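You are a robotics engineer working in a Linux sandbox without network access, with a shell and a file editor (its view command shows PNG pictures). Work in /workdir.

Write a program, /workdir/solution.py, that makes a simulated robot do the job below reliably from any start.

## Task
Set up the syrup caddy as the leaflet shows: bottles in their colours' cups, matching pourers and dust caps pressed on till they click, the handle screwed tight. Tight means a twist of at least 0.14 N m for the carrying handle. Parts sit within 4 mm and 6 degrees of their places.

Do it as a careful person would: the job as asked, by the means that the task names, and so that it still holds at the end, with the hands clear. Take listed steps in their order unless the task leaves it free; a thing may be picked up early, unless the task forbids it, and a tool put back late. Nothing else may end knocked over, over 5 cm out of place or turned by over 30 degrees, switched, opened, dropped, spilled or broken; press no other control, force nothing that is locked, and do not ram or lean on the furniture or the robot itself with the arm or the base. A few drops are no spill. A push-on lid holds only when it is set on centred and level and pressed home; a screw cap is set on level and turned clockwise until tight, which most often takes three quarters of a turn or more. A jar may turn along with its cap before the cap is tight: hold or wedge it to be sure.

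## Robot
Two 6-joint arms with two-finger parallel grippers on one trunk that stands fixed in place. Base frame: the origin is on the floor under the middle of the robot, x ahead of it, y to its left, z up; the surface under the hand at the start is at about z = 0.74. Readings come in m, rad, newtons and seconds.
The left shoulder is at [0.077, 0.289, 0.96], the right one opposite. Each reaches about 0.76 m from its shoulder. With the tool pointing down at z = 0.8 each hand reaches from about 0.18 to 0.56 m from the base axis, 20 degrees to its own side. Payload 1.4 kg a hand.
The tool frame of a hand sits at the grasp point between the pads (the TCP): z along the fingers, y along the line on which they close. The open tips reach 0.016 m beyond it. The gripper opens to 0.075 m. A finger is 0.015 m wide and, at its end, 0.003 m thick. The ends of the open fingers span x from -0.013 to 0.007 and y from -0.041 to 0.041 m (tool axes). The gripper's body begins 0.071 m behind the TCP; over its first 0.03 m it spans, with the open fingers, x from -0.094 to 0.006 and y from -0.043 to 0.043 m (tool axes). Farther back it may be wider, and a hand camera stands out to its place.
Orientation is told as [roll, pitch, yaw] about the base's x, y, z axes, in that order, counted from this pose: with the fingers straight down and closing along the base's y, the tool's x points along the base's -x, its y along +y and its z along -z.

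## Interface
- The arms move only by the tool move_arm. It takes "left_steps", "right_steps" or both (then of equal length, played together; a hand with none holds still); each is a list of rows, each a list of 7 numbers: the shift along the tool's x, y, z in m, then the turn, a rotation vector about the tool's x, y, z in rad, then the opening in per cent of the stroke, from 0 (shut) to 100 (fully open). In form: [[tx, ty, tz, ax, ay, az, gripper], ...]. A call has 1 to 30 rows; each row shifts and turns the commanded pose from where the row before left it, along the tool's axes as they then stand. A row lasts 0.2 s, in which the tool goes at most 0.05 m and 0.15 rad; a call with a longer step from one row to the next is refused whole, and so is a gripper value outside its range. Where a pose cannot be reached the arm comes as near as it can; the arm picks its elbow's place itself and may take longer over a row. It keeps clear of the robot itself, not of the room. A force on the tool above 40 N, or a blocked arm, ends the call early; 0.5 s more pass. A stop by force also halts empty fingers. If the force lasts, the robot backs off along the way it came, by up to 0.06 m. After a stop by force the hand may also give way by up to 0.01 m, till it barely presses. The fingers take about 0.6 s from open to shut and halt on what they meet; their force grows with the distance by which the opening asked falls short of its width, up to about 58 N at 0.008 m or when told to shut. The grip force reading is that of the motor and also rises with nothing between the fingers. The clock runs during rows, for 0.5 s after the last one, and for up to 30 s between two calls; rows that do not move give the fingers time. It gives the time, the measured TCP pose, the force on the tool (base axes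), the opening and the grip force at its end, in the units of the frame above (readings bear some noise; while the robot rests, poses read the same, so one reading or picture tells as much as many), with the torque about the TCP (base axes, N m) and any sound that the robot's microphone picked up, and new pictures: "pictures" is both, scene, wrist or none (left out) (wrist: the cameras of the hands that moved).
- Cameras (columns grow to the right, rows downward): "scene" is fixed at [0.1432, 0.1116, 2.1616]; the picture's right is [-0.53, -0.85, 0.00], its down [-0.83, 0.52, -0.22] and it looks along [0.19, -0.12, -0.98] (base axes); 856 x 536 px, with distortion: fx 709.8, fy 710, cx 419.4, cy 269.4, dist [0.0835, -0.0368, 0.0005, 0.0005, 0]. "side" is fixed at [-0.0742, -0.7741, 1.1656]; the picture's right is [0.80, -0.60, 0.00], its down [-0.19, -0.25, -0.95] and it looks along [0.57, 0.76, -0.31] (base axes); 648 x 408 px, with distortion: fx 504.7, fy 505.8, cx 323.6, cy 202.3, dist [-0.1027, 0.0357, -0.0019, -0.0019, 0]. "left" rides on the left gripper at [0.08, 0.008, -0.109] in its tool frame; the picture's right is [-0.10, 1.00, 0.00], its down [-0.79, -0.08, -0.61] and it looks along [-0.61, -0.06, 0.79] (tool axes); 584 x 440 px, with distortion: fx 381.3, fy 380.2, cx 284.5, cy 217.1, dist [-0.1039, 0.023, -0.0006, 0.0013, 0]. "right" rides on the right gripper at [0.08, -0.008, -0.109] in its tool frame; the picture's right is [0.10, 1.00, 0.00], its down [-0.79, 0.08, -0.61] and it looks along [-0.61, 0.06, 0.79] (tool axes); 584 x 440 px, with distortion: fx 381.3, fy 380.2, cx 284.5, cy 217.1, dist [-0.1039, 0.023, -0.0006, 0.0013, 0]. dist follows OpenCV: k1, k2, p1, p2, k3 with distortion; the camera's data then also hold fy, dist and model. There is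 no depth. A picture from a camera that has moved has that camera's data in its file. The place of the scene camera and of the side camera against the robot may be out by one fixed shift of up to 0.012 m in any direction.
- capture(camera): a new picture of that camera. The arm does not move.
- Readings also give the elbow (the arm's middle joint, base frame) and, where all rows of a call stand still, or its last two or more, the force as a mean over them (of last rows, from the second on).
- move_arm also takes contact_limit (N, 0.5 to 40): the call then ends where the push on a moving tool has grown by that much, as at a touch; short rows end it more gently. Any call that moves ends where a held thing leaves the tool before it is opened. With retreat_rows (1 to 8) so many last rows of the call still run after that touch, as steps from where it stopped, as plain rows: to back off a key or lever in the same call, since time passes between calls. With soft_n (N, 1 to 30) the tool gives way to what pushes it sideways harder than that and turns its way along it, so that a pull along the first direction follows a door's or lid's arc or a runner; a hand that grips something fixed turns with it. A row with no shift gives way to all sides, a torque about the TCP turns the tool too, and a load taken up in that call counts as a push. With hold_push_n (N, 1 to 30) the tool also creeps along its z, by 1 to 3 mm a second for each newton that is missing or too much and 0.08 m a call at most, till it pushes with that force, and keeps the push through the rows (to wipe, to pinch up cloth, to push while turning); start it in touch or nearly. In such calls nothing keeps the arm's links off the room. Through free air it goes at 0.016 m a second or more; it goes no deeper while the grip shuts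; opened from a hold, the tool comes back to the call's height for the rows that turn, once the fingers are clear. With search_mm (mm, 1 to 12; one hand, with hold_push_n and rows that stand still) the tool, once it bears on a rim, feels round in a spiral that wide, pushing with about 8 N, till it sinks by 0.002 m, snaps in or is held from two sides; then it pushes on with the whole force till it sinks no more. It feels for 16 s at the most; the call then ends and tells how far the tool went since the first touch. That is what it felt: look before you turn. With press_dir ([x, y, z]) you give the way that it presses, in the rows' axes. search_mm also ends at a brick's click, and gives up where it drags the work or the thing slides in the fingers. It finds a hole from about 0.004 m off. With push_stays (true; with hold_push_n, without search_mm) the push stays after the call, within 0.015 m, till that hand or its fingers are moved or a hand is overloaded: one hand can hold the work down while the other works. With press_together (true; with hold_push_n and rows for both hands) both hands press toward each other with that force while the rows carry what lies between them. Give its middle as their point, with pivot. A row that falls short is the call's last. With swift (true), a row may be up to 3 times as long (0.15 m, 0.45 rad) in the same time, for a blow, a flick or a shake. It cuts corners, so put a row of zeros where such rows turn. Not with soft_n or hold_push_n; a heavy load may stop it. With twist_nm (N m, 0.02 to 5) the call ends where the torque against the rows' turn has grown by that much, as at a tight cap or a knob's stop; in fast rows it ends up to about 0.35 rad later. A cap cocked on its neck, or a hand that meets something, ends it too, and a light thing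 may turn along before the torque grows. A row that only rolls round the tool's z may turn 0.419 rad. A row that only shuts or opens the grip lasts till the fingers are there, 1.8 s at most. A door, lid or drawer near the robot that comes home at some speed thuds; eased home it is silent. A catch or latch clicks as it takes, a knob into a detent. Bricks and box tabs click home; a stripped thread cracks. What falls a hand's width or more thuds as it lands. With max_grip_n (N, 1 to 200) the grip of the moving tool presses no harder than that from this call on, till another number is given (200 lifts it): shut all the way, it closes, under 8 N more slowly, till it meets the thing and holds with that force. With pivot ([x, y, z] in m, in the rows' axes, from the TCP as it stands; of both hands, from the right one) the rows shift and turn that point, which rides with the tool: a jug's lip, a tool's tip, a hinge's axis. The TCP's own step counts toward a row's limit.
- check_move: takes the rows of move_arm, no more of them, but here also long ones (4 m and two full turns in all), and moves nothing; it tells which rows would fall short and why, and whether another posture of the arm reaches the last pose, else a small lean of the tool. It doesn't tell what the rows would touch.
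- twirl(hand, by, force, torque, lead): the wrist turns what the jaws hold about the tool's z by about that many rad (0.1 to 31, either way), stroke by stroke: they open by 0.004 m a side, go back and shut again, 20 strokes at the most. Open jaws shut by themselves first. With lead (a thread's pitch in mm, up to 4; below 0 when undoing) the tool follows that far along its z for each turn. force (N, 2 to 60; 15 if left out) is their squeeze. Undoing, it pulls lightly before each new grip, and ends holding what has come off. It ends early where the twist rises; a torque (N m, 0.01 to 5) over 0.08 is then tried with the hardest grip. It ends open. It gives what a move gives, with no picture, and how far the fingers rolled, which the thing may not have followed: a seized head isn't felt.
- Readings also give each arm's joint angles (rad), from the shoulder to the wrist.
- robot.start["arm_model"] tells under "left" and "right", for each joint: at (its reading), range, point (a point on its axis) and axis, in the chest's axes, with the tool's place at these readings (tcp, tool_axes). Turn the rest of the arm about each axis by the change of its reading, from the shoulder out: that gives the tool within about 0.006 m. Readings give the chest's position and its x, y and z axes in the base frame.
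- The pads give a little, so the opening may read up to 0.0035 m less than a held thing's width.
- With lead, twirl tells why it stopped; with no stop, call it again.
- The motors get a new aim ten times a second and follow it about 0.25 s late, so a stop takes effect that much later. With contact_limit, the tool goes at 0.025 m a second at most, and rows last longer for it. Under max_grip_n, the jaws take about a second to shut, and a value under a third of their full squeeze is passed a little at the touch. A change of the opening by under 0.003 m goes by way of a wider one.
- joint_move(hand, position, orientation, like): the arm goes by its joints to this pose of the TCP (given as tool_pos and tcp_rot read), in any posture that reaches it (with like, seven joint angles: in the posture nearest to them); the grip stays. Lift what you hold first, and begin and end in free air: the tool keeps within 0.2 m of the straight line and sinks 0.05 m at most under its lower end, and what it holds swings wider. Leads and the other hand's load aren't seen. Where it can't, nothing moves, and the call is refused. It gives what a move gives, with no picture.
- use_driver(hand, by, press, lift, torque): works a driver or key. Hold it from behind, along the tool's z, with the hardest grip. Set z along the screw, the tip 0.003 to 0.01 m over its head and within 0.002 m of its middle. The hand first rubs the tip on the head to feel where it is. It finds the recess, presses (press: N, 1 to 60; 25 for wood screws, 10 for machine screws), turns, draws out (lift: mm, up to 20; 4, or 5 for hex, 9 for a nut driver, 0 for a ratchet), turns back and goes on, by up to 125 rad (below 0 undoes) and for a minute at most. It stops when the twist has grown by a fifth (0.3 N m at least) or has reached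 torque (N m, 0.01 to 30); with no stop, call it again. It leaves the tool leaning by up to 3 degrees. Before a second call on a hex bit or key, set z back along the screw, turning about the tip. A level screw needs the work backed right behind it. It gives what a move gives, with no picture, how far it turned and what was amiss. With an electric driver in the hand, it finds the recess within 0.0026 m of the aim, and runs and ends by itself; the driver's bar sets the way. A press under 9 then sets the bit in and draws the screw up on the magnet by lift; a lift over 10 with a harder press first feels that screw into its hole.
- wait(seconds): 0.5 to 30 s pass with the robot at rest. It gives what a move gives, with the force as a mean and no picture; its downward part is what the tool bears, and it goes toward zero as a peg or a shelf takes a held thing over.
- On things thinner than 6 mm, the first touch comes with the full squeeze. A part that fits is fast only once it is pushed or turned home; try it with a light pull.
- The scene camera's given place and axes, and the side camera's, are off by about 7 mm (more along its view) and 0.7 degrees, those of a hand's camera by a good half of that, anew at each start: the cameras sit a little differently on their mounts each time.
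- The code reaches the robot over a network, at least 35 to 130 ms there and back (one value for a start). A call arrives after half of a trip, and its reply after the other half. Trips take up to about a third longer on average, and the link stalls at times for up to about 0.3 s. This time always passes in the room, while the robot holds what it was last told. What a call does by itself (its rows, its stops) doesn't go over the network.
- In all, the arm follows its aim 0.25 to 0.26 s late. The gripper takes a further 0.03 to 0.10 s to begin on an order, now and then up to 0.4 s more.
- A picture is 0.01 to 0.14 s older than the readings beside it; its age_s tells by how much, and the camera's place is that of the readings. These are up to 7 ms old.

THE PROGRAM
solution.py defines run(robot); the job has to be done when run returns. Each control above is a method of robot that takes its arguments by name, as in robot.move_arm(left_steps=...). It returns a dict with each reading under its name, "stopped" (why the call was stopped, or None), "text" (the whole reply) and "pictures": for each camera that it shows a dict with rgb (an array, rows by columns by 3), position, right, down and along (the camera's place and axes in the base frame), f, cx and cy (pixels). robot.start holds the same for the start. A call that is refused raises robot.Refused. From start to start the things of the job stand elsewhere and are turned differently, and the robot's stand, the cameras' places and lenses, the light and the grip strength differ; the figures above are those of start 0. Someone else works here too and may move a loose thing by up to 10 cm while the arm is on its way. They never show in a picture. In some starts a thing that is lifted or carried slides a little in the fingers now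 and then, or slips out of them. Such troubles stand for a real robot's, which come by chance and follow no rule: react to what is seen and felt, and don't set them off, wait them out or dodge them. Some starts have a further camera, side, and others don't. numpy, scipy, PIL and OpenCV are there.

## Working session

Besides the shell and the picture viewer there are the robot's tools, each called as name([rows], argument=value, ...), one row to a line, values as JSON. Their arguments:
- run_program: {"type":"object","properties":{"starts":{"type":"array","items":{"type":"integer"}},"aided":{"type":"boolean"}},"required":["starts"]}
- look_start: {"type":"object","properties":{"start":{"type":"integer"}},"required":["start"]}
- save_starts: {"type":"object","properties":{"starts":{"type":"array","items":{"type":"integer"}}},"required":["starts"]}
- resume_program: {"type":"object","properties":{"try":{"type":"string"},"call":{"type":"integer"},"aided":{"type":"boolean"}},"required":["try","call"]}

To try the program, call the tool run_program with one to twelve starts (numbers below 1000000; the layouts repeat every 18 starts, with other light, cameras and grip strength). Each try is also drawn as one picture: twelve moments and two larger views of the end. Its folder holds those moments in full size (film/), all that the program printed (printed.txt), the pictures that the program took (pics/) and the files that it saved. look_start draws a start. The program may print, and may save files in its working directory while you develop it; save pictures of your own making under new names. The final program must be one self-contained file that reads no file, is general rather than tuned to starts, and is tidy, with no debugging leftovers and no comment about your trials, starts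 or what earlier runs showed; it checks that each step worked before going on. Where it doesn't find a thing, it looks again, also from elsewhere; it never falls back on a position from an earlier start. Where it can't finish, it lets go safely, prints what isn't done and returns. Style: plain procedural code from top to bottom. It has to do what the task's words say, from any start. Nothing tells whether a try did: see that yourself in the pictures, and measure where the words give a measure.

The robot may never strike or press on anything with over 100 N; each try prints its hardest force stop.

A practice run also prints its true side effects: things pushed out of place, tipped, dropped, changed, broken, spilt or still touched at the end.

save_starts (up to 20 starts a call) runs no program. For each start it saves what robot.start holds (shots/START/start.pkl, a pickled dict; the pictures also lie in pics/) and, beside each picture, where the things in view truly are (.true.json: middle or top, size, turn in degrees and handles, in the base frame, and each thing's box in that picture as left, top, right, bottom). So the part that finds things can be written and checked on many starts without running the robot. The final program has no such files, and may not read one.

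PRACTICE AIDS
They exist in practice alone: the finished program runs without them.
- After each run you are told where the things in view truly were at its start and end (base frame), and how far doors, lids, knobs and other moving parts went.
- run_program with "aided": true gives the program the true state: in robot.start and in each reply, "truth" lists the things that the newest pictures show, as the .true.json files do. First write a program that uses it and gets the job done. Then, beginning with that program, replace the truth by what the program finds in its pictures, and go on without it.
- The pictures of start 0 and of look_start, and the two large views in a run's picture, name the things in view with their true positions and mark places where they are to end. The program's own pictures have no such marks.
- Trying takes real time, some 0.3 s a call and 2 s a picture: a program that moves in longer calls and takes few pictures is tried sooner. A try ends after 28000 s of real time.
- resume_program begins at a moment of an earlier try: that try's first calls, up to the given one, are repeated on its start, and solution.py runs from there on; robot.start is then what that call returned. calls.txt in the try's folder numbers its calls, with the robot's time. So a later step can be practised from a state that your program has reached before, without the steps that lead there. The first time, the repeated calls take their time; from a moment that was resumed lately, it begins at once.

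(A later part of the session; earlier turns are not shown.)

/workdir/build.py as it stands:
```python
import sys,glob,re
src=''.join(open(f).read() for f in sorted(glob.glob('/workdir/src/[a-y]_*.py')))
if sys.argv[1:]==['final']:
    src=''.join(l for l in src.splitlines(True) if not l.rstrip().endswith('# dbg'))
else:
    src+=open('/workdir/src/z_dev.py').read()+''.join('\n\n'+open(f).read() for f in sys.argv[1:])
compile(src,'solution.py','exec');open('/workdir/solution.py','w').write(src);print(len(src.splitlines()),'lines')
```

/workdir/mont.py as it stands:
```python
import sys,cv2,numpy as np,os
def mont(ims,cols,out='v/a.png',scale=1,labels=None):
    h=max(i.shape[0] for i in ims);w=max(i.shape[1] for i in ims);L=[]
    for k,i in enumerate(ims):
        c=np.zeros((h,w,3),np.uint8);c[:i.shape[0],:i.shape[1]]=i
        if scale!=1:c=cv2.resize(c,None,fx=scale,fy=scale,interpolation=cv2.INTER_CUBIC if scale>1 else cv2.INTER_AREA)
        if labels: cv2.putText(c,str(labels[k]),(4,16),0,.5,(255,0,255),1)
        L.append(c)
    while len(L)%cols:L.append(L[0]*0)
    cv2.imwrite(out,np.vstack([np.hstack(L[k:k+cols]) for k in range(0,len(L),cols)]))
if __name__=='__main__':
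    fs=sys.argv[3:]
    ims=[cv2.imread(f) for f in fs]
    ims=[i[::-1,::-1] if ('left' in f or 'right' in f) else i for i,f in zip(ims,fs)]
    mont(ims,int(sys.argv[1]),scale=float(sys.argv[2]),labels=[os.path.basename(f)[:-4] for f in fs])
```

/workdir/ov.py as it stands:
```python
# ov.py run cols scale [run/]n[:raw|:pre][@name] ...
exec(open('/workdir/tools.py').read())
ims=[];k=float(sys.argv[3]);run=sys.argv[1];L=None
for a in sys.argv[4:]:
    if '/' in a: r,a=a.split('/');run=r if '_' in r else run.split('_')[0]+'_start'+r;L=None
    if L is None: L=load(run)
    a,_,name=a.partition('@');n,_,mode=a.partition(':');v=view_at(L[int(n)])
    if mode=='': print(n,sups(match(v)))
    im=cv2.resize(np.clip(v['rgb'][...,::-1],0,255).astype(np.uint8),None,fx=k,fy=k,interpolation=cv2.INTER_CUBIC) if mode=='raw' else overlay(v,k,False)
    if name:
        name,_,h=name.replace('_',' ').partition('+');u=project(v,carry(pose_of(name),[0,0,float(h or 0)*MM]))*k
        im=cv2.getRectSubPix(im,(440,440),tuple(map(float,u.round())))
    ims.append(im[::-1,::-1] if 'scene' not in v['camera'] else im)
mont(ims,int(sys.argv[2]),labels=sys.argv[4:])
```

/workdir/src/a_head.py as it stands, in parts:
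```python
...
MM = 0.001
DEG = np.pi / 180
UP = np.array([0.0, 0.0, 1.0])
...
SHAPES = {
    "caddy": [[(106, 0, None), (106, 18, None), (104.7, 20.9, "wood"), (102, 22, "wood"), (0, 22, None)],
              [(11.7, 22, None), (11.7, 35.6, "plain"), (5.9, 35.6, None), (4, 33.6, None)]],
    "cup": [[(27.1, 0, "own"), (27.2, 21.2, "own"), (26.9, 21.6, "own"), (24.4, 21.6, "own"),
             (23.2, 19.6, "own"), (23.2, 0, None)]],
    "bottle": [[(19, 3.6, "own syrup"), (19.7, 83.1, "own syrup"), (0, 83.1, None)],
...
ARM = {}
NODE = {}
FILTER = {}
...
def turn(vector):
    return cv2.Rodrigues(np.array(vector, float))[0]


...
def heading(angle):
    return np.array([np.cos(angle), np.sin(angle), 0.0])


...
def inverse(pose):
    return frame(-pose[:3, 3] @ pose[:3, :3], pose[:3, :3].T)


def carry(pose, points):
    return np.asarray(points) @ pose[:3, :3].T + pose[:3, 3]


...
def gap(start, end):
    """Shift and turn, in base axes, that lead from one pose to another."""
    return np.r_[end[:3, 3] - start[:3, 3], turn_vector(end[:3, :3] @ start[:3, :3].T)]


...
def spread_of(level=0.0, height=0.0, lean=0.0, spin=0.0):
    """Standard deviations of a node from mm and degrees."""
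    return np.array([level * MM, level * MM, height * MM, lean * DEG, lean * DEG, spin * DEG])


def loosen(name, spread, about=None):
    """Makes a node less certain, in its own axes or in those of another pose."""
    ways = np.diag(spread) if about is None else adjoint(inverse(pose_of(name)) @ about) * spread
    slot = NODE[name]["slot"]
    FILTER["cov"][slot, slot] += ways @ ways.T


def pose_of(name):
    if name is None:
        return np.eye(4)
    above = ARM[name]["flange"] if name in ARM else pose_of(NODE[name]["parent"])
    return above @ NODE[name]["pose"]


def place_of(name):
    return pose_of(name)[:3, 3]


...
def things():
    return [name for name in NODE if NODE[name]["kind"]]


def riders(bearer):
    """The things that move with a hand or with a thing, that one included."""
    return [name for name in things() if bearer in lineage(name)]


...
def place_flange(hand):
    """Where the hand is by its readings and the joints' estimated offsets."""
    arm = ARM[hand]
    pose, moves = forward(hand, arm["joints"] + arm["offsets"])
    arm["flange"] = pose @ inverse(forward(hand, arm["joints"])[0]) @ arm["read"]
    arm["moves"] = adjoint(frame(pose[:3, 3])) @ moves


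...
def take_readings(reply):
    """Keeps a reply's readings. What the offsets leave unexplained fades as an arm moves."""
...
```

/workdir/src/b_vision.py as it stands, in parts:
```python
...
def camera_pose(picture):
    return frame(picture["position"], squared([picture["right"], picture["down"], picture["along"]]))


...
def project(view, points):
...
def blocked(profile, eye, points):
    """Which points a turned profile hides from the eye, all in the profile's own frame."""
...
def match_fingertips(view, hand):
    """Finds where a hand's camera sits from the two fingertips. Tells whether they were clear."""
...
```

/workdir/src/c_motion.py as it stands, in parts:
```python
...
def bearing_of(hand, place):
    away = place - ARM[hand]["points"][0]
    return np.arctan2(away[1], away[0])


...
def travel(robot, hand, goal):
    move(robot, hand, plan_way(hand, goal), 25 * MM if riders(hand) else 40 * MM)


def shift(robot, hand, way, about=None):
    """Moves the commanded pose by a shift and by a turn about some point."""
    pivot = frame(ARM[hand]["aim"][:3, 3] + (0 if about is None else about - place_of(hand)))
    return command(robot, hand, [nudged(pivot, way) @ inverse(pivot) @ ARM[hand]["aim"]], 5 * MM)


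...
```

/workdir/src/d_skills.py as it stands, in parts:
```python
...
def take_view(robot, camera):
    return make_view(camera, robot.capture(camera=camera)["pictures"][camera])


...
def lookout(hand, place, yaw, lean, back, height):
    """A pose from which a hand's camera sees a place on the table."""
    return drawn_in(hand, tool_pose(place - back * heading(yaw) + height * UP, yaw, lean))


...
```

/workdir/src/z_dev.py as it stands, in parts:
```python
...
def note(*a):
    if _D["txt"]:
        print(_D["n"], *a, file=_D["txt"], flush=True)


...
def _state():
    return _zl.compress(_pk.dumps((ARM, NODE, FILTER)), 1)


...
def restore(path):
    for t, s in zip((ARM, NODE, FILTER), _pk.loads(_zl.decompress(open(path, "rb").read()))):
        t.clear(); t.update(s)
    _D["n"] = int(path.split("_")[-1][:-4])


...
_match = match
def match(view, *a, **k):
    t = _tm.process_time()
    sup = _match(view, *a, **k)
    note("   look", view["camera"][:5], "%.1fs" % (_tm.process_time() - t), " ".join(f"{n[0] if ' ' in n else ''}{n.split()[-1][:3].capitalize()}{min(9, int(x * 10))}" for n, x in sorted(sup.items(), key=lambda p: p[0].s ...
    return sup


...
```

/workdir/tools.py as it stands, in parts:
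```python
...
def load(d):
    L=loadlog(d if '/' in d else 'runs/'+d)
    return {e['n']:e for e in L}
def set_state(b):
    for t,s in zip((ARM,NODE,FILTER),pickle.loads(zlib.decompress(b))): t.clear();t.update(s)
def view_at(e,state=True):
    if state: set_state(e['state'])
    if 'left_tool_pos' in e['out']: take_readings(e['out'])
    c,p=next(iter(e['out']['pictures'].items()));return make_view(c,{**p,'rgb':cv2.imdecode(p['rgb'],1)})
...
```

View /workdir/v/a.png

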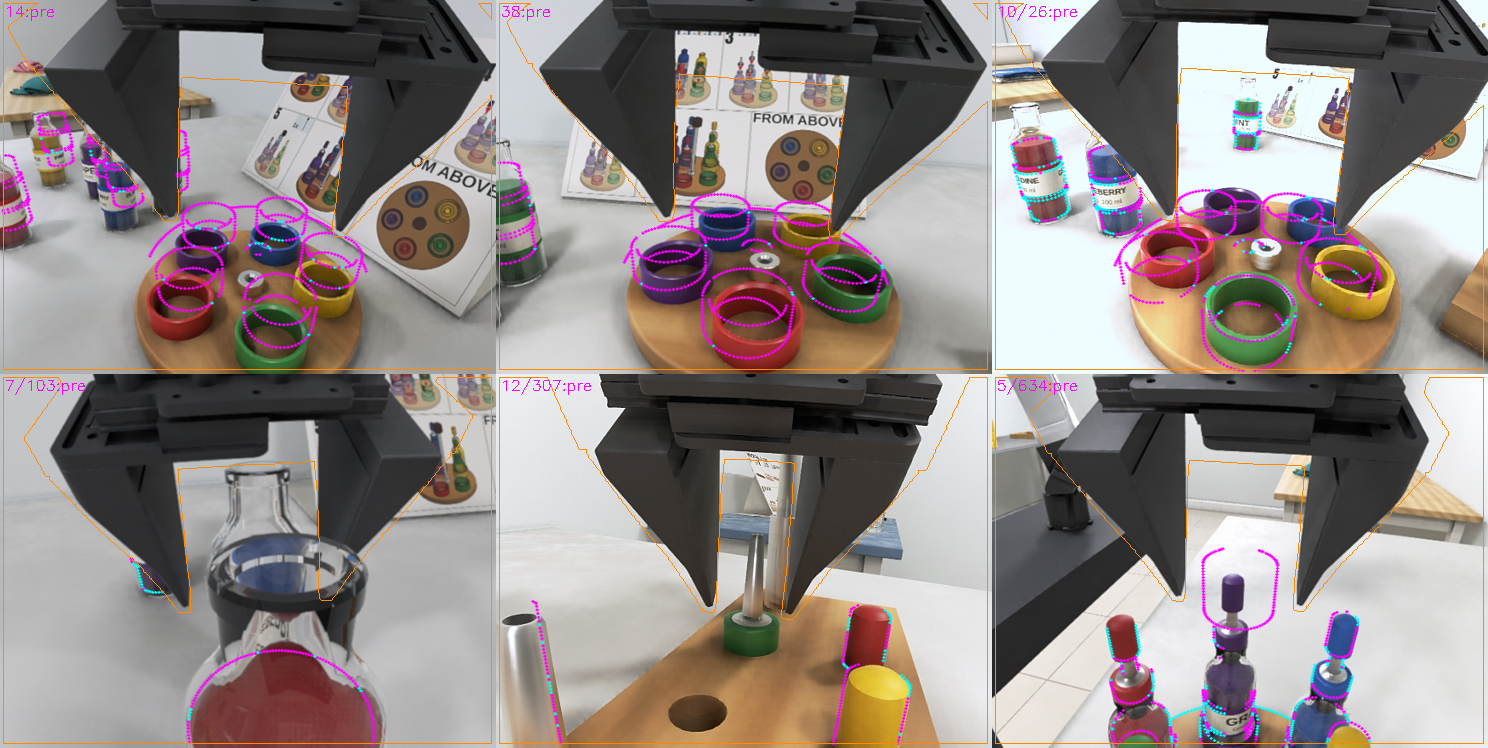

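```bash
cd /workdir && cat > t14.py <<'EOF'
exec(open('/workdir/tools.py').read())
L=load('012_start3')
for n in (10,13,18,21,26,27,32,35,37,42):
    e=L[n]
    if 'right_tool_pos' not in e['out']: e=L[n-1] if 'right_tool_pos' in L[n-1]['out'] else L[n+1]
    set_state(L[14]['state']);take_readings(e['out']);print(e['n'],len(e['kw'].get('right_steps',[])),(gap(ARM['right']['read'],e['aim']['right'])*1e3).round(),ARM['right']['joints'],ARM['right']['force'])
for n in (12,14,20,22,28,34,36,38,43):
    e=L[n];set_state(e['state']);p=e['out']['pictures']['right'];print(n,(gap(ARM['right']['read']@inverse(ARM['right']['read'])@ARM['right']['read']@NODE['right camera']['pose'],camera_pose(p))*1e3).round(),p.get('age_s'))
print(p.keys())
L=load('012_start12');v=view_at(L[307]);pt=carry(pose_of('green pourer'),np.array([[0,0,.075]]));eye=place_of(v['camera'])
for n in things():
    for pr in SHAPES[NODE[n]['kind']]:
        b=inverse(pose_of(n))
        if blocked(pr,carry(b,eye),carry(b,pt))[0]: print('blocked by',n,carry(b,eye))
print(project(v,pt),[(n,NODE[n]['pose'][:3,3].round(3)) for n in riders('rack') if 'pourer' in n])
EOF
python3 t14.py; grep "^3 rack" runs/012_start12/notes.txt; awk '$1>=608 && $1<=636' runs/012_start5/notes.txt | grep -v TRUTH | cut -c1-150
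```

```text
9 0 [ 0.  2.  0. -2. -5. -8.] [-0.607 -0.278  1.855  1.281  1.374 -0.588] [ 0.5 -0.8  0.5]
13 7 [ 0.  0. -1.  2.  0. 10.] [ 0.456  0.867  0.833  0.927  1.36  -0.407] [-2.5 -1.1 -1.5]
19 14 [ 0. -1. -2.  4.  6. -2.] [0.623 0.885 0.737 1.148 1.632 0.307] [-2.2 -2.  -1.7]
21 6 [-1.  1. -1.  5.  3.  8.] [ 0.456  0.846  0.89   0.906  1.368 -0.405] [0.2 1.  0.3]
27 14 [ 0.  0.  2.  4.  3. -2.] [0.625 0.888 0.761 1.136 1.635 0.318] [ 2.1  1.4 -0.2]
27 14 [ 0.  0.  2.  4.  3. -2.] [0.625 0.888 0.761 1.136 1.635 0.318] [ 2.1  1.4 -0.2]
33 14 [-2.  2. -1.  4.  5. -2.] [0.62  0.892 0.744 1.148 1.635 0.316] [-1.9 -2.  -0.7]
35 6 [-1.  0.  1.  4.  2. 11.] [ 0.459  0.852  0.895  0.895  1.375 -0.396] [-2.1 -2.  -1.5]
37 8 [  0.  -1.  -0.  -2.  11. -11.] [0.709 1.014 0.782 0.827 1.897 0.646] [-2.5 -2.8 -1. ]
42 16 [-2. -2.  2.  4.  8. -5.] [0.709 1.031 0.759 0.838 1.901 0.651] [-1.9 -2.4 -0.1]
12 [ 3.  0. -1. -3.  3. -0.] 0.11
14 [ 3.  2. -1.  6. -3.  2.] 0.111
20 [ 4. -0. -1.  4.  0.  4.] 0.138
22 [ 4.  1. -1.  4.  3.  4.] 0.12
28 [ 4. -1. -1.  4.  5.  6.] 0.12
34 [ 4. -1. -1.  5.  5.  6.] 0.137
36 [ 4.  1. -1.  2.  4.  7.] 0.132
38 [ 4. -5. -1. 12. -1. 22.] 0.119
43 [ 4. -5. -0. 13. -2. 22.] 0.11
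dict_keys(['position', 'right', 'down', 'along', 'f', 'cx', 'cy', 'fy', 'dist', 'model', 'age_s', 'rgb'])
blocked by green cap [0.02611731 0.01064943 0.06490108]
[[276.2755742  268.37856191]] [('red pourer', array([-0.026,  0.025,  0.01 ])), ('green pourer', array([0.077, 0.025, 0.01 ]))]
3 rack 1.41 {'pourer': (['yellow', 'blue', 'red', 'purple', 'green'], np.float32(0.10143003)), 'cap': (['blue', 'green', 'purple', 'yellow', 'red'], np.float32(0.37402344))}
608    look left  0.3s gBot0 pBot7 rBot7 yBot8 Cad7 gCup7 pCup6 rCup9 yCup5
608 rod left camera [1.6 1.6] [15. 72.] 0.5 0.32
608    in hand [ 1.6  0.1 10.8] -30.2
610    slide 0.0 02520000000000000000
610    look right 0.3s bBot2 pBot3 rBot3 Cad7 bCap9 gCap9 rCap9 yCap7 pCup4 Han5 bPou7 pPou7 rPou7
610 rod right camera [0. 0.] [ 81. 168.] 0.59 0.52
611    look left  0.3s gBot0 pBot7 rBot7 yBot7 Cad6 gCup7 pCup7 rCup9 yCup5
611 rod left camera [1.2 1.2] [15. 81.] 0.47 0.28
611    in hand [ 1.7  0.1 10.9] -30.1
618 settled 6 [ 0.8  0.3 -0.4 -2.3 -3.5  1.9]
619   lower [ 0.7 -0.5 14. ] tilt 0.3 push 0.6 F [ 1.1  1.  -0.9] lag [  1.8   2.   -2.3   2.9 -11.3 -10.4] 0.0331
620   lower [ 1.6 -0.8 12.9] tilt 0.4 push -0.4 F [ 1.6  1.5 -1.6] lag [  1.3   1.7  -2.4   3.2  -7.2 -10.1] 0.0331
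621   lower [ 1.4 -1.2 12.7] tilt 0.2 push 0.6 F [-1.2  0.5 -0.9] lag [ 0.3  2.2 -3.4  1.6 -7.6 -9.1] 0.0331
622   lower [ 0.  -0.9  8.8] tilt 0.1 push 0.7 F [ 2.7  1.9 -0.5] lag [ 0.8  2.5 -0.8  3.1 -6.9 -9.2] 0.0331
623   lower [ 0.1 -1.   8.6] tilt 0.1 push -0.4 F [ 0.8  1.  -1.3] lag [ 0.7  2.9 -1.8  3.5 -5.8 -9.1] 0.0331
624   lower [1.5 0.8 7.3] tilt 0.2 push 0.4 F [ 2.9  0.9 -0.7] lag [ 0.4  1.8 -1.6 -0.2 -4.1 -6.4] 0.0331
625   lower [2.  1.2 7.1] tilt 0.5 push 2.5 F [4.1 3.5 1.6] lag [ 0.4  1.4 -2.5 -5.  -1.3 -1.2] 0.0331
626   lower [2.  1.  6.3] tilt 0.3 push 2.3 F [-0.6 -1.5  1.4] lag [ -0.6  -1.9  -4.9 -17.9   2.1  -4. ] 0.0331
627   lower [1.8 0.1 6.4] tilt 0.3 push 4.4 F [2.5 0.9 3.5] lag [ -1.1  -1.7  -6.2 -19.8   3.3  -2.6] 0.0331
627 RESULT stud [1.8 0.1 6.4]
627 CHECKPOINT in nut
627 way left 18.0 [[0.25, 0.42, 1.03]]
634    look right 0.3s bBot1 pBot4 rBot4 Cad9 bCap9 gCap9 rCap9 yCap9 pCup7 Han0 bPou6 pPou8 rPou8
634 TROUBLE the handle is not where it was
635 way right -4.4 [[0.25, -0.42, 1.03]]
```

```bash
cd /workdir && cat > t14.py <<'EOF'
exec(open('/workdir/tools.py').read())
L=load('012_start3')
_f=find_shift
def find_shift(v,e,c,s):
    r=_f(v,e,c,s);print('   ',set(x[:3]+x[-3:] for x in e['owner'][c]),round(s,1),r.round());return r
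for n in (12,14,20,22,28,34,36,38,43,45,58):
    v=view_at(L[n]);print(n,(ARM['right']['offsets']/DEG).round(1),(np.sqrt(np.diag(FILTER['cov']))[NODE['right joints']['slot']]/DEG).round(1),(NODE['right camera']['pose'][:3,3]*1e3).round(1),(gap(np.eye(4),NODE['right']['pose'])*1e3).round(1))
    if n in (14,38): match(v)
for s in (2,4,5,6,7,8,9,10,12):
    set_state(open(sorted(glob.glob(f'runs/012_start{s}/cp_*'),key=lambda p:int(p.split('_')[-1][:-4]))[-1],'rb').read());print(s,[(ARM[h]['offsets']/DEG).round(1) for h in ARM])
EOF
python3 t14.py
```

```text
12 [0. 0. 0. 0. 0. 0.] [1.6 1.7 1.6 1.7 2.  2.3] [  83.    -7.6 -111.2] [0. 0. 0. 0. 0. 0.]
14 [-0.8  2.7 -0.4  4.3  2.   0.2] [0.3 0.8 1.5 0.9 0.5 0.7] [  82.4   -7.2 -111.7] [-0.1 -0.  -0.1  0.7  1.2  0. ]
    {'redtle'} 13.8 [  4. -22.]
20 [-0.7  2.9 -0.9  4.9  1.6  0.4] [0.3 0.8 1.4 0.9 0.4 0.6] [  82.9   -6.8 -111.2] [-0.  -0.  -0.   0.  -0.1  0.1]
22 [-0.7  3.  -2.   4.8  1.6 -0.2] [0.3 0.7 1.4 0.8 0.4 0.6] [  82.7   -6.6 -111.3] [-1.6  0.3 -1.5 -1.7 -8.5 -1.4]
28 [-0.8  3.1 -2.2  5.1  1.3 -0.2] [0.3 0.7 1.4 0.8 0.4 0.6] [  83.2   -6.2 -111. ] [-0.1  0.  -0.1 -0.2 -0.6 -0. ]
34 [-0.9  3.  -2.   5.1  1.3 -0.4] [0.3 0.7 1.3 0.8 0.4 0.5] [  83.4   -6.3 -110.9] [-0.  0. -0. -0. -0. -0.]
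36 [-0.9  3.1 -2.5  5.1  1.2 -0.4] [0.2 0.7 1.3 0.8 0.4 0.5] [  83.3   -6.3 -110.9] [-1.6  0.2 -1.3 -2.2 -6.9  1.4]
38 [-1.1  3.9 -4.6  6.   0.3 -1. ] [0.2 0.6 1.2 0.7 0.3 0.4] [  83.    -3.5 -111.2] [-2.5 -0.4 -1.8  1.1 -5.   3.3]
43 [-1.2  3.8 -4.4  6.   0.3 -1.1] [0.2 0.6 1.2 0.7 0.3 0.4] [  83.1   -3.6 -111.1] [-0.1 -0.  -0.1  0.  -0.1  0.1]
45 [-0.8  3.2 -3.5  5.3  1.  -0.3] [0.2 0.6 1.1 0.6 0.2 0.3] [  82.7   -5.2 -111.2] [ -2.4   1.   -1.7  -7.9 -14.3  -0.8]
58 [-0.8  1.4 -0.3  3.6  1.  -0. ] [0.2 0.5 1.  0.6 0.2 0.3] [  82.2   -4.8 -111.4] [-0.9  0.5 -0.6 -1.7 -3.8 -0.2]
2 [array([ 0.6,  0.2,  0. , -2.2,  0.3,  3. ]), array([-0.7, -0. ,  0.2, -0.1,  0.1,  0.1])]
4 [array([-2. ,  0.5,  0. ,  3.4, -0.2, -5. ]), array([ 1.3,  0.1, -0.1, -0.6, -1.7,  0.3])]
5 [array([-1.5,  0.2,  0.5,  1.7,  1.7, -1.8]), array([ 2.3, -0.2,  0.2, -3.8, -0.1, -0.8])]
6 [array([-2.2,  0.5, -0.1,  2. , -1.3,  3.1]), array([ 1.4, -0.3,  0.3, -2.7,  0.5,  1.7])]
7 [array([ 1.2,  0.3, -0. ,  1. ,  1.1,  0.1]), array([-0.6, -0.1,  1.3,  1.5,  0.5, -2.8])]
8 [array([ 0.7,  0.1, -0. , -2.6, -0.3,  2. ]), array([-0.6, -0.2,  0.4, -1. ,  1.3,  0.4])]
9 [array([ 0.2,  0.5, -0.3,  1.5, -0.1,  3.8]), array([-0.1,  0. ,  0.5,  1.3,  0.9, -2.9])]
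10 [array([ 1.2, -0.2,  0.8, -0.7,  1. ,  1.4]), array([-0.2, -0.1,  0.8,  1.3,  1.3, -4. ])]
12 [array([-0.5,  0.1,  0.2,  0. , -0.5, -0.5]), array([ 0.7, -0.1,  0.2, -0.8,  1.3,  1.4])]/workdir/t14.py:7: RuntimeWarning: invalid value encountered in sqrt
  v=view_at(L[n]);print(n,(ARM['right']['offsets']/DEG).round(1),(np.sqrt(np.diag(FILTER['cov']))[NODE['right joints']['slot']]/DEG).round(1),(NODE['right camera']['pose'][:3,3]*1e3).round(1),(gap(np.eye(4),NODE['right']['pose'])*1e3).round(1))
```

```bash
cd /workdir && python3 ov.py 012_start3 4 0.6 12:pre 20:pre 28:pre 34:pre 14:pre 22:pre 36:pre 43:pre; sed -n 12,15p runs/012_start3/calls.txt
```

```text
12 17.4 s capture
13 19.6 s move_arm
14 19.7 s capture
15 20.0 s capture
```

View /workdir/v/a.png

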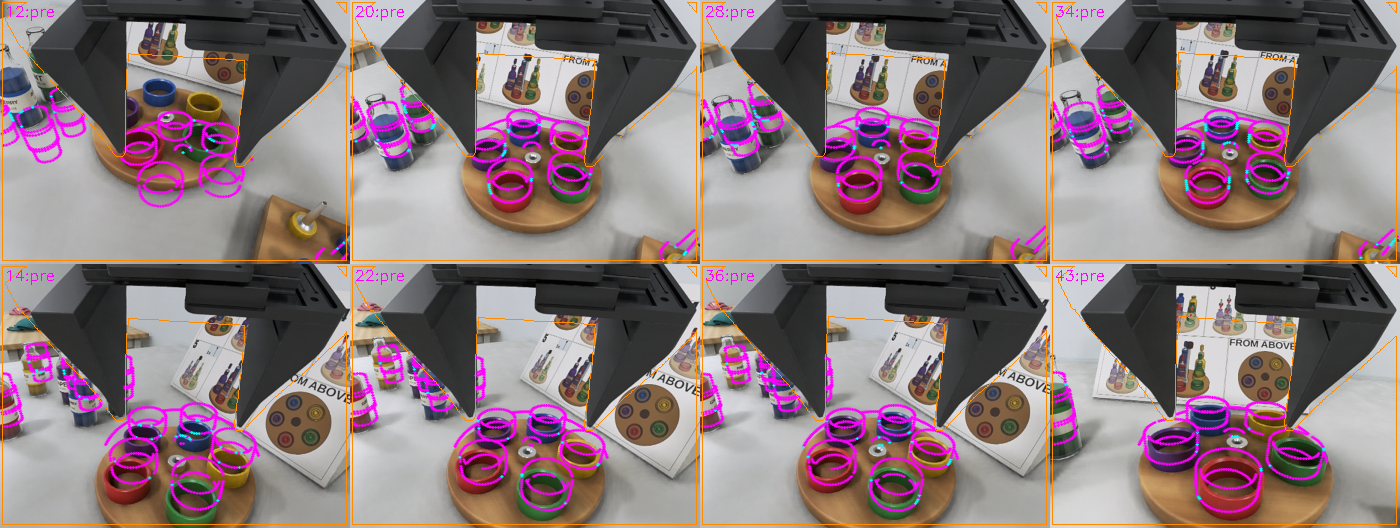

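```bash
cd /workdir && cat > t14.py <<'EOF'
exec(open('/workdir/tools.py').read())
L=load('012_start3')
for n in (12,14,20,22,28,34,36,38,43,45):
    v=view_at(L[n]);cur=copy.deepcopy(ARM['right'])
    set_state(L[12]['state']);ARM['right']=cur;ARM['right']['offsets']=np.zeros(6);place_flange('right');loosen('right',spread_of(6,6,2,2));s=match(v);match(v)
    g=gap(ARM['right']['read'],pose_of('right'));R=turn(UP*bearing_of('right',place_of('right')))
    print(n,round(s.get('caddy',0),1),(g[:3]@R*1e3).round(1),(g[3:]@R/DEG).round(1),ARM['right']['joints'],ARM['right']['force'],ARM['right']['torque'])
EOF
python3 t14.py
```

```text
12 0.9 [-15.7 -11.8 -21.2] [-2.1  6.9 -1.3] [0.604 0.983 0.641 1.257 1.653 0.305] [-3.7 -1.3 -1.2] [ 0.02 -0.01  0.04]
14 0.9 [ -6.4 -11.4 -11.3] [-1.2  4.6 -2.1] [ 0.456  0.867  0.833  0.927  1.36  -0.407] [-2.5 -1.1 -1.5] [ 0.01 -0.03 -0.04]
20 0.9 [-10.1 -11.6 -15.1] [-1.7  5.1 -1.6] [0.623 0.885 0.737 1.148 1.632 0.307] [-2.2 -2.  -1.7] [ 0.03 -0.05 -0.01]
22 0.9 [ -6.4 -12.3 -11.4] [-1.2  4.6 -2.2] [ 0.456  0.846  0.89   0.906  1.368 -0.405] [0.2 1.  0.3] [-0.02  0.   -0.02]
28 0.8 [ -6.  -12.7  -8.7] [-1.6  3.8 -1.7] [0.625 0.888 0.761 1.136 1.635 0.318] [ 2.1  1.4 -0.2] [-0.01  0.    0.01]
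34 0.8 [ -9.2 -11.9 -14.1] [-1.8  4.9 -1.6] [0.62  0.892 0.744 1.148 1.635 0.316] [-1.9 -2.  -0.7] [-0.02 -0.01 -0.03]
36 0.9 [ -6.7 -11.7  -9.8] [-1.2  4.6 -2.2] [ 0.459  0.852  0.895  0.895  1.375 -0.396] [-2.1 -2.  -1.5] [ 0.03  0.01 -0.03]
38 0.8 [ -6.7 -12.8 -11.8] [-1.7  3.6 -1.6] [0.709 1.014 0.782 0.827 1.897 0.646] [-2.5 -2.8 -1. ] [ 0.   -0.01 -0.03]
43 0.8 [ -8.7 -13.3 -15.1] [-1.8  4.1 -1.5] [0.709 1.031 0.759 0.838 1.901 0.651] [-1.9 -2.4 -0.1] [ 0.03  0.01 -0.01]
45 0.7 [ -9.  -12.5 -12.4] [-1.8  3.7 -1.5] [0.674 1.22  0.668 0.742 1.883 0.623] [-1.6 -2.6  1.1] [-0.01  0.   -0.01]
```

```bash
cd /workdir && cat > exp7.py <<'EOF'
def experiment(robot):
    restore("/workdir/runs/012_start3/cp_9.bin"); take_readings(robot.start)
    hand = "right"; match_fingertips(take_view(robot, hand), hand)
    base = _state()
    def probe(tag):
        v = take_view(robot, hand); keep = _state()
        loosen(hand, spread_of(6, 6, 2, 2)); s = _match(v); _match(v)
        g = gap(ARM[hand]['read'], pose_of(hand)); R = turn(UP * bearing_of(hand, place_of(hand)))
        note("P", tag, round(s.get('caddy', 0), 1), (g[:3] @ R * 1e3).round(1), (g[3:] @ R / DEG).round(1), ARM[hand]['joints'], ARM[hand]['force'])
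        for t, s in zip((ARM, NODE, FILTER), _pk.loads(_zl.decompress(keep))): t.clear(); t.update(s)
    c = place_of("caddy"); yaw = bearing_of(hand, c) - 15 * DEG
    travel(robot, hand, lookout(hand, c, yaw, 15 * DEG, .13, .17)); probe("a"); probe("b")
    take_readings(robot.wait(seconds=2)); probe("c")
    for d in (-10, -20, -30, -40, 40, 30, 20, 10):
        shift(robot, hand, np.r_[d * MM * heading(yaw), 0, 0, 0]); probe(d)
    for d in (-8, -8, 8, 8):
        shift(robot, hand, np.r_[0, 0, 0, d * DEG * heading(yaw + np.pi / 2)]); probe(f"lean{-d}")
EOF
python3 build.py exp7.py
```

```text
1607 lines
```

resume_program(try="012_start3", call=9)

```text
start 3: the program ran to its end; ended at 54 s after 30 calls; force stops 0; side effects: none; picture: runs/013_start3/film.png
truly, at the start (base frame, m): syrup caddy base middle [0.616, 0.039, 0.762], turned -93.0 degrees; red syrup bottle middle [0.42, 0.274, 0.801], turned -78.0 degrees; green syrup bottle middle [0.618, 0.258, 0.801], turned -109.0 degrees; yellow syrup bottle middle [0.483, 0.435, 0.801], turned -101.0 degrees; blue syrup bottle middle [0.549, 0.249, 0.801], turned -100.0 degrees; purple syrup bottle middle [0.545, 0.351, 0.801], turned -82.0 degrees; red pourer middle [0.508, -0.258, 0.785], turned -95.0 degrees; red dust cap middle [0.45, -0.358, 0.782], turned -95.0 degrees; green pourer middle [0.5, -0.362, 0.785], turned -95.0 degrees; green dust cap middle [0.463, -0.202, 0.782], turned -95.0 degrees; yellow pourer middle [0.517, -0.155, 0.785], turned -95.0 degrees; yellow dust cap middle [0.454, -0.306, 0.782], turned -95.0 degrees; blue pourer middle [0.513, -0.206, 0.785], turned -95.0 degrees; blue dust cap middle [0.468, -0.15, 0.782], turned -95.0 degrees; purple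 pourer middle [0.504, -0.31, 0.785], turned -95.0 degrees; purple dust cap middle [0.459, -0.254, 0.782], turned -95.0 degrees
truly, at the end (base frame, m): syrup caddy base middle [0.616, 0.039, 0.762], turned -93.0 degrees; red syrup bottle middle [0.42, 0.274, 0.801], turned -78.0 degrees; green syrup bottle middle [0.618, 0.258, 0.801], turned -109.0 degrees; yellow syrup bottle middle [0.483, 0.435, 0.801], turned -101.0 degrees; blue syrup bottle middle [0.549, 0.249, 0.801], turned -100.0 degrees; purple syrup bottle middle [0.545, 0.351, 0.801], turned -82.0 degrees; red pourer middle [0.508, -0.258, 0.785], turned -95.0 degrees; red dust cap middle [0.45, -0.358, 0.782], turned -95.0 degrees; green pourer middle [0.5, -0.362, 0.785], turned -95.0 degrees; green dust cap middle [0.463, -0.202, 0.782], turned -95.0 degrees; yellow pourer middle [0.517, -0.155, 0.785], turned -95.0 degrees; yellow dust cap middle [0.454, -0.306, 0.782], turned -95.0 degrees; blue pourer middle [0.513, -0.206, 0.785], turned -95.0 degrees; blue dust cap middle [0.468, -0.15, 0.782], turned -95.0 degrees; purple pourer middle [0.504, -0.31, 0.785], turned -95.0 degrees; purple dust cap middle [0.459, -0.254, 0.782], turned -95.0 degrees
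```

```bash
cd /workdir && grep " P \|Err\|Trou" runs/013_start3/notes.txt
```

```text
12 P a 0.9 [-14.5 -11.8 -19.6] [-2.   6.5 -1.3] [0.602 0.972 0.661 1.25  1.651 0.307] [-3.1 -2.2 -1. ]
13 P b 0.9 [ -7.2 -11.6  -6. ] [-2.   3.8 -1.4] [0.602 0.972 0.661 1.25  1.651 0.307] [-3.1 -2.2 -1. ]
15 P c 0.9 [ -6.9 -11.8  -7. ] [-1.9  3.8 -1.4] [0.602 0.974 0.654 1.253 1.651 0.307] [-2.78 -1.53 -0.47]
17 P -10 0.9 [ -6.  -14.2  -7.6] [-2.   3.9 -1.6] [0.611 0.897 0.808 1.197 1.653 0.316] [3.3 1.3 1.5]
19 P -20 0.9 [ -5.8 -14.3  -7. ] [-2.   3.9 -1.6] [0.625 0.78  1.014 1.108 1.655 0.328] [2.4 1.3 1.2]
21 P -30 0.9 [ -5.8 -14.8  -6.5] [-2.   3.9 -1.6] [0.649 0.646 1.241 1.018 1.662 0.353] [1.2 1.1 0.8]
23 P -40 0.9 [ -6.5 -15.   -6. ] [-2.   3.9 -1.6] [0.682 0.49  1.482 0.934 1.67  0.384] [1.8 1.1 1.1]
25 P 40 0.9 [ -5.6 -12.8  -5.7] [-2.   3.9 -1.5] [0.651 0.637 1.25  1.005 1.669 0.365] [-1.9 -0.6 -0.5]
27 P 30 0.9 [ -5.8 -12.4  -6.1] [-2.2  3.8 -1.5] [0.627 0.771 1.019 1.096 1.667 0.342] [-3.1 -1.  -0.5]
29 P 20 0.9 [ -5.9 -11.9  -6.5] [-2.1  3.8 -1.5] [0.613 0.88  0.829 1.176 1.663 0.328] [-1.3 -1.7  0. ]
31 P 10 0.9 [ -6.7 -11.8  -7.5] [-2.1  3.8 -1.5] [0.607 0.962 0.681 1.243 1.662 0.323] [1.  1.1 1. ]
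33 P lean8 0.9 [ -5.7 -13.6  -9. ] [-1.8  3.9 -1.8] [0.621 0.764 1.059 0.948 1.703 0.319] [2.  1.1 0.6]
35 P lean8 0.9 [ -5.7 -13.5 -10.7] [-1.6  3.9 -2. ] [0.637 0.625 1.332 0.682 1.751 0.314] [ 1.1  1.  -1. ]
37 P lean-8 0.9 [ -5.7 -11.5  -8.2] [-1.8  3.8 -1.6] [0.621 0.749 1.082 0.922 1.703 0.312] [-2.  -2.  -0.7]
39 P lean-8 0.9 [ -6.7 -12.2  -7.2] [-2.   3.8 -1.5] [0.609 0.955 0.693 1.236 1.662 0.312] [-1.9 -2.5 -1.7]
```

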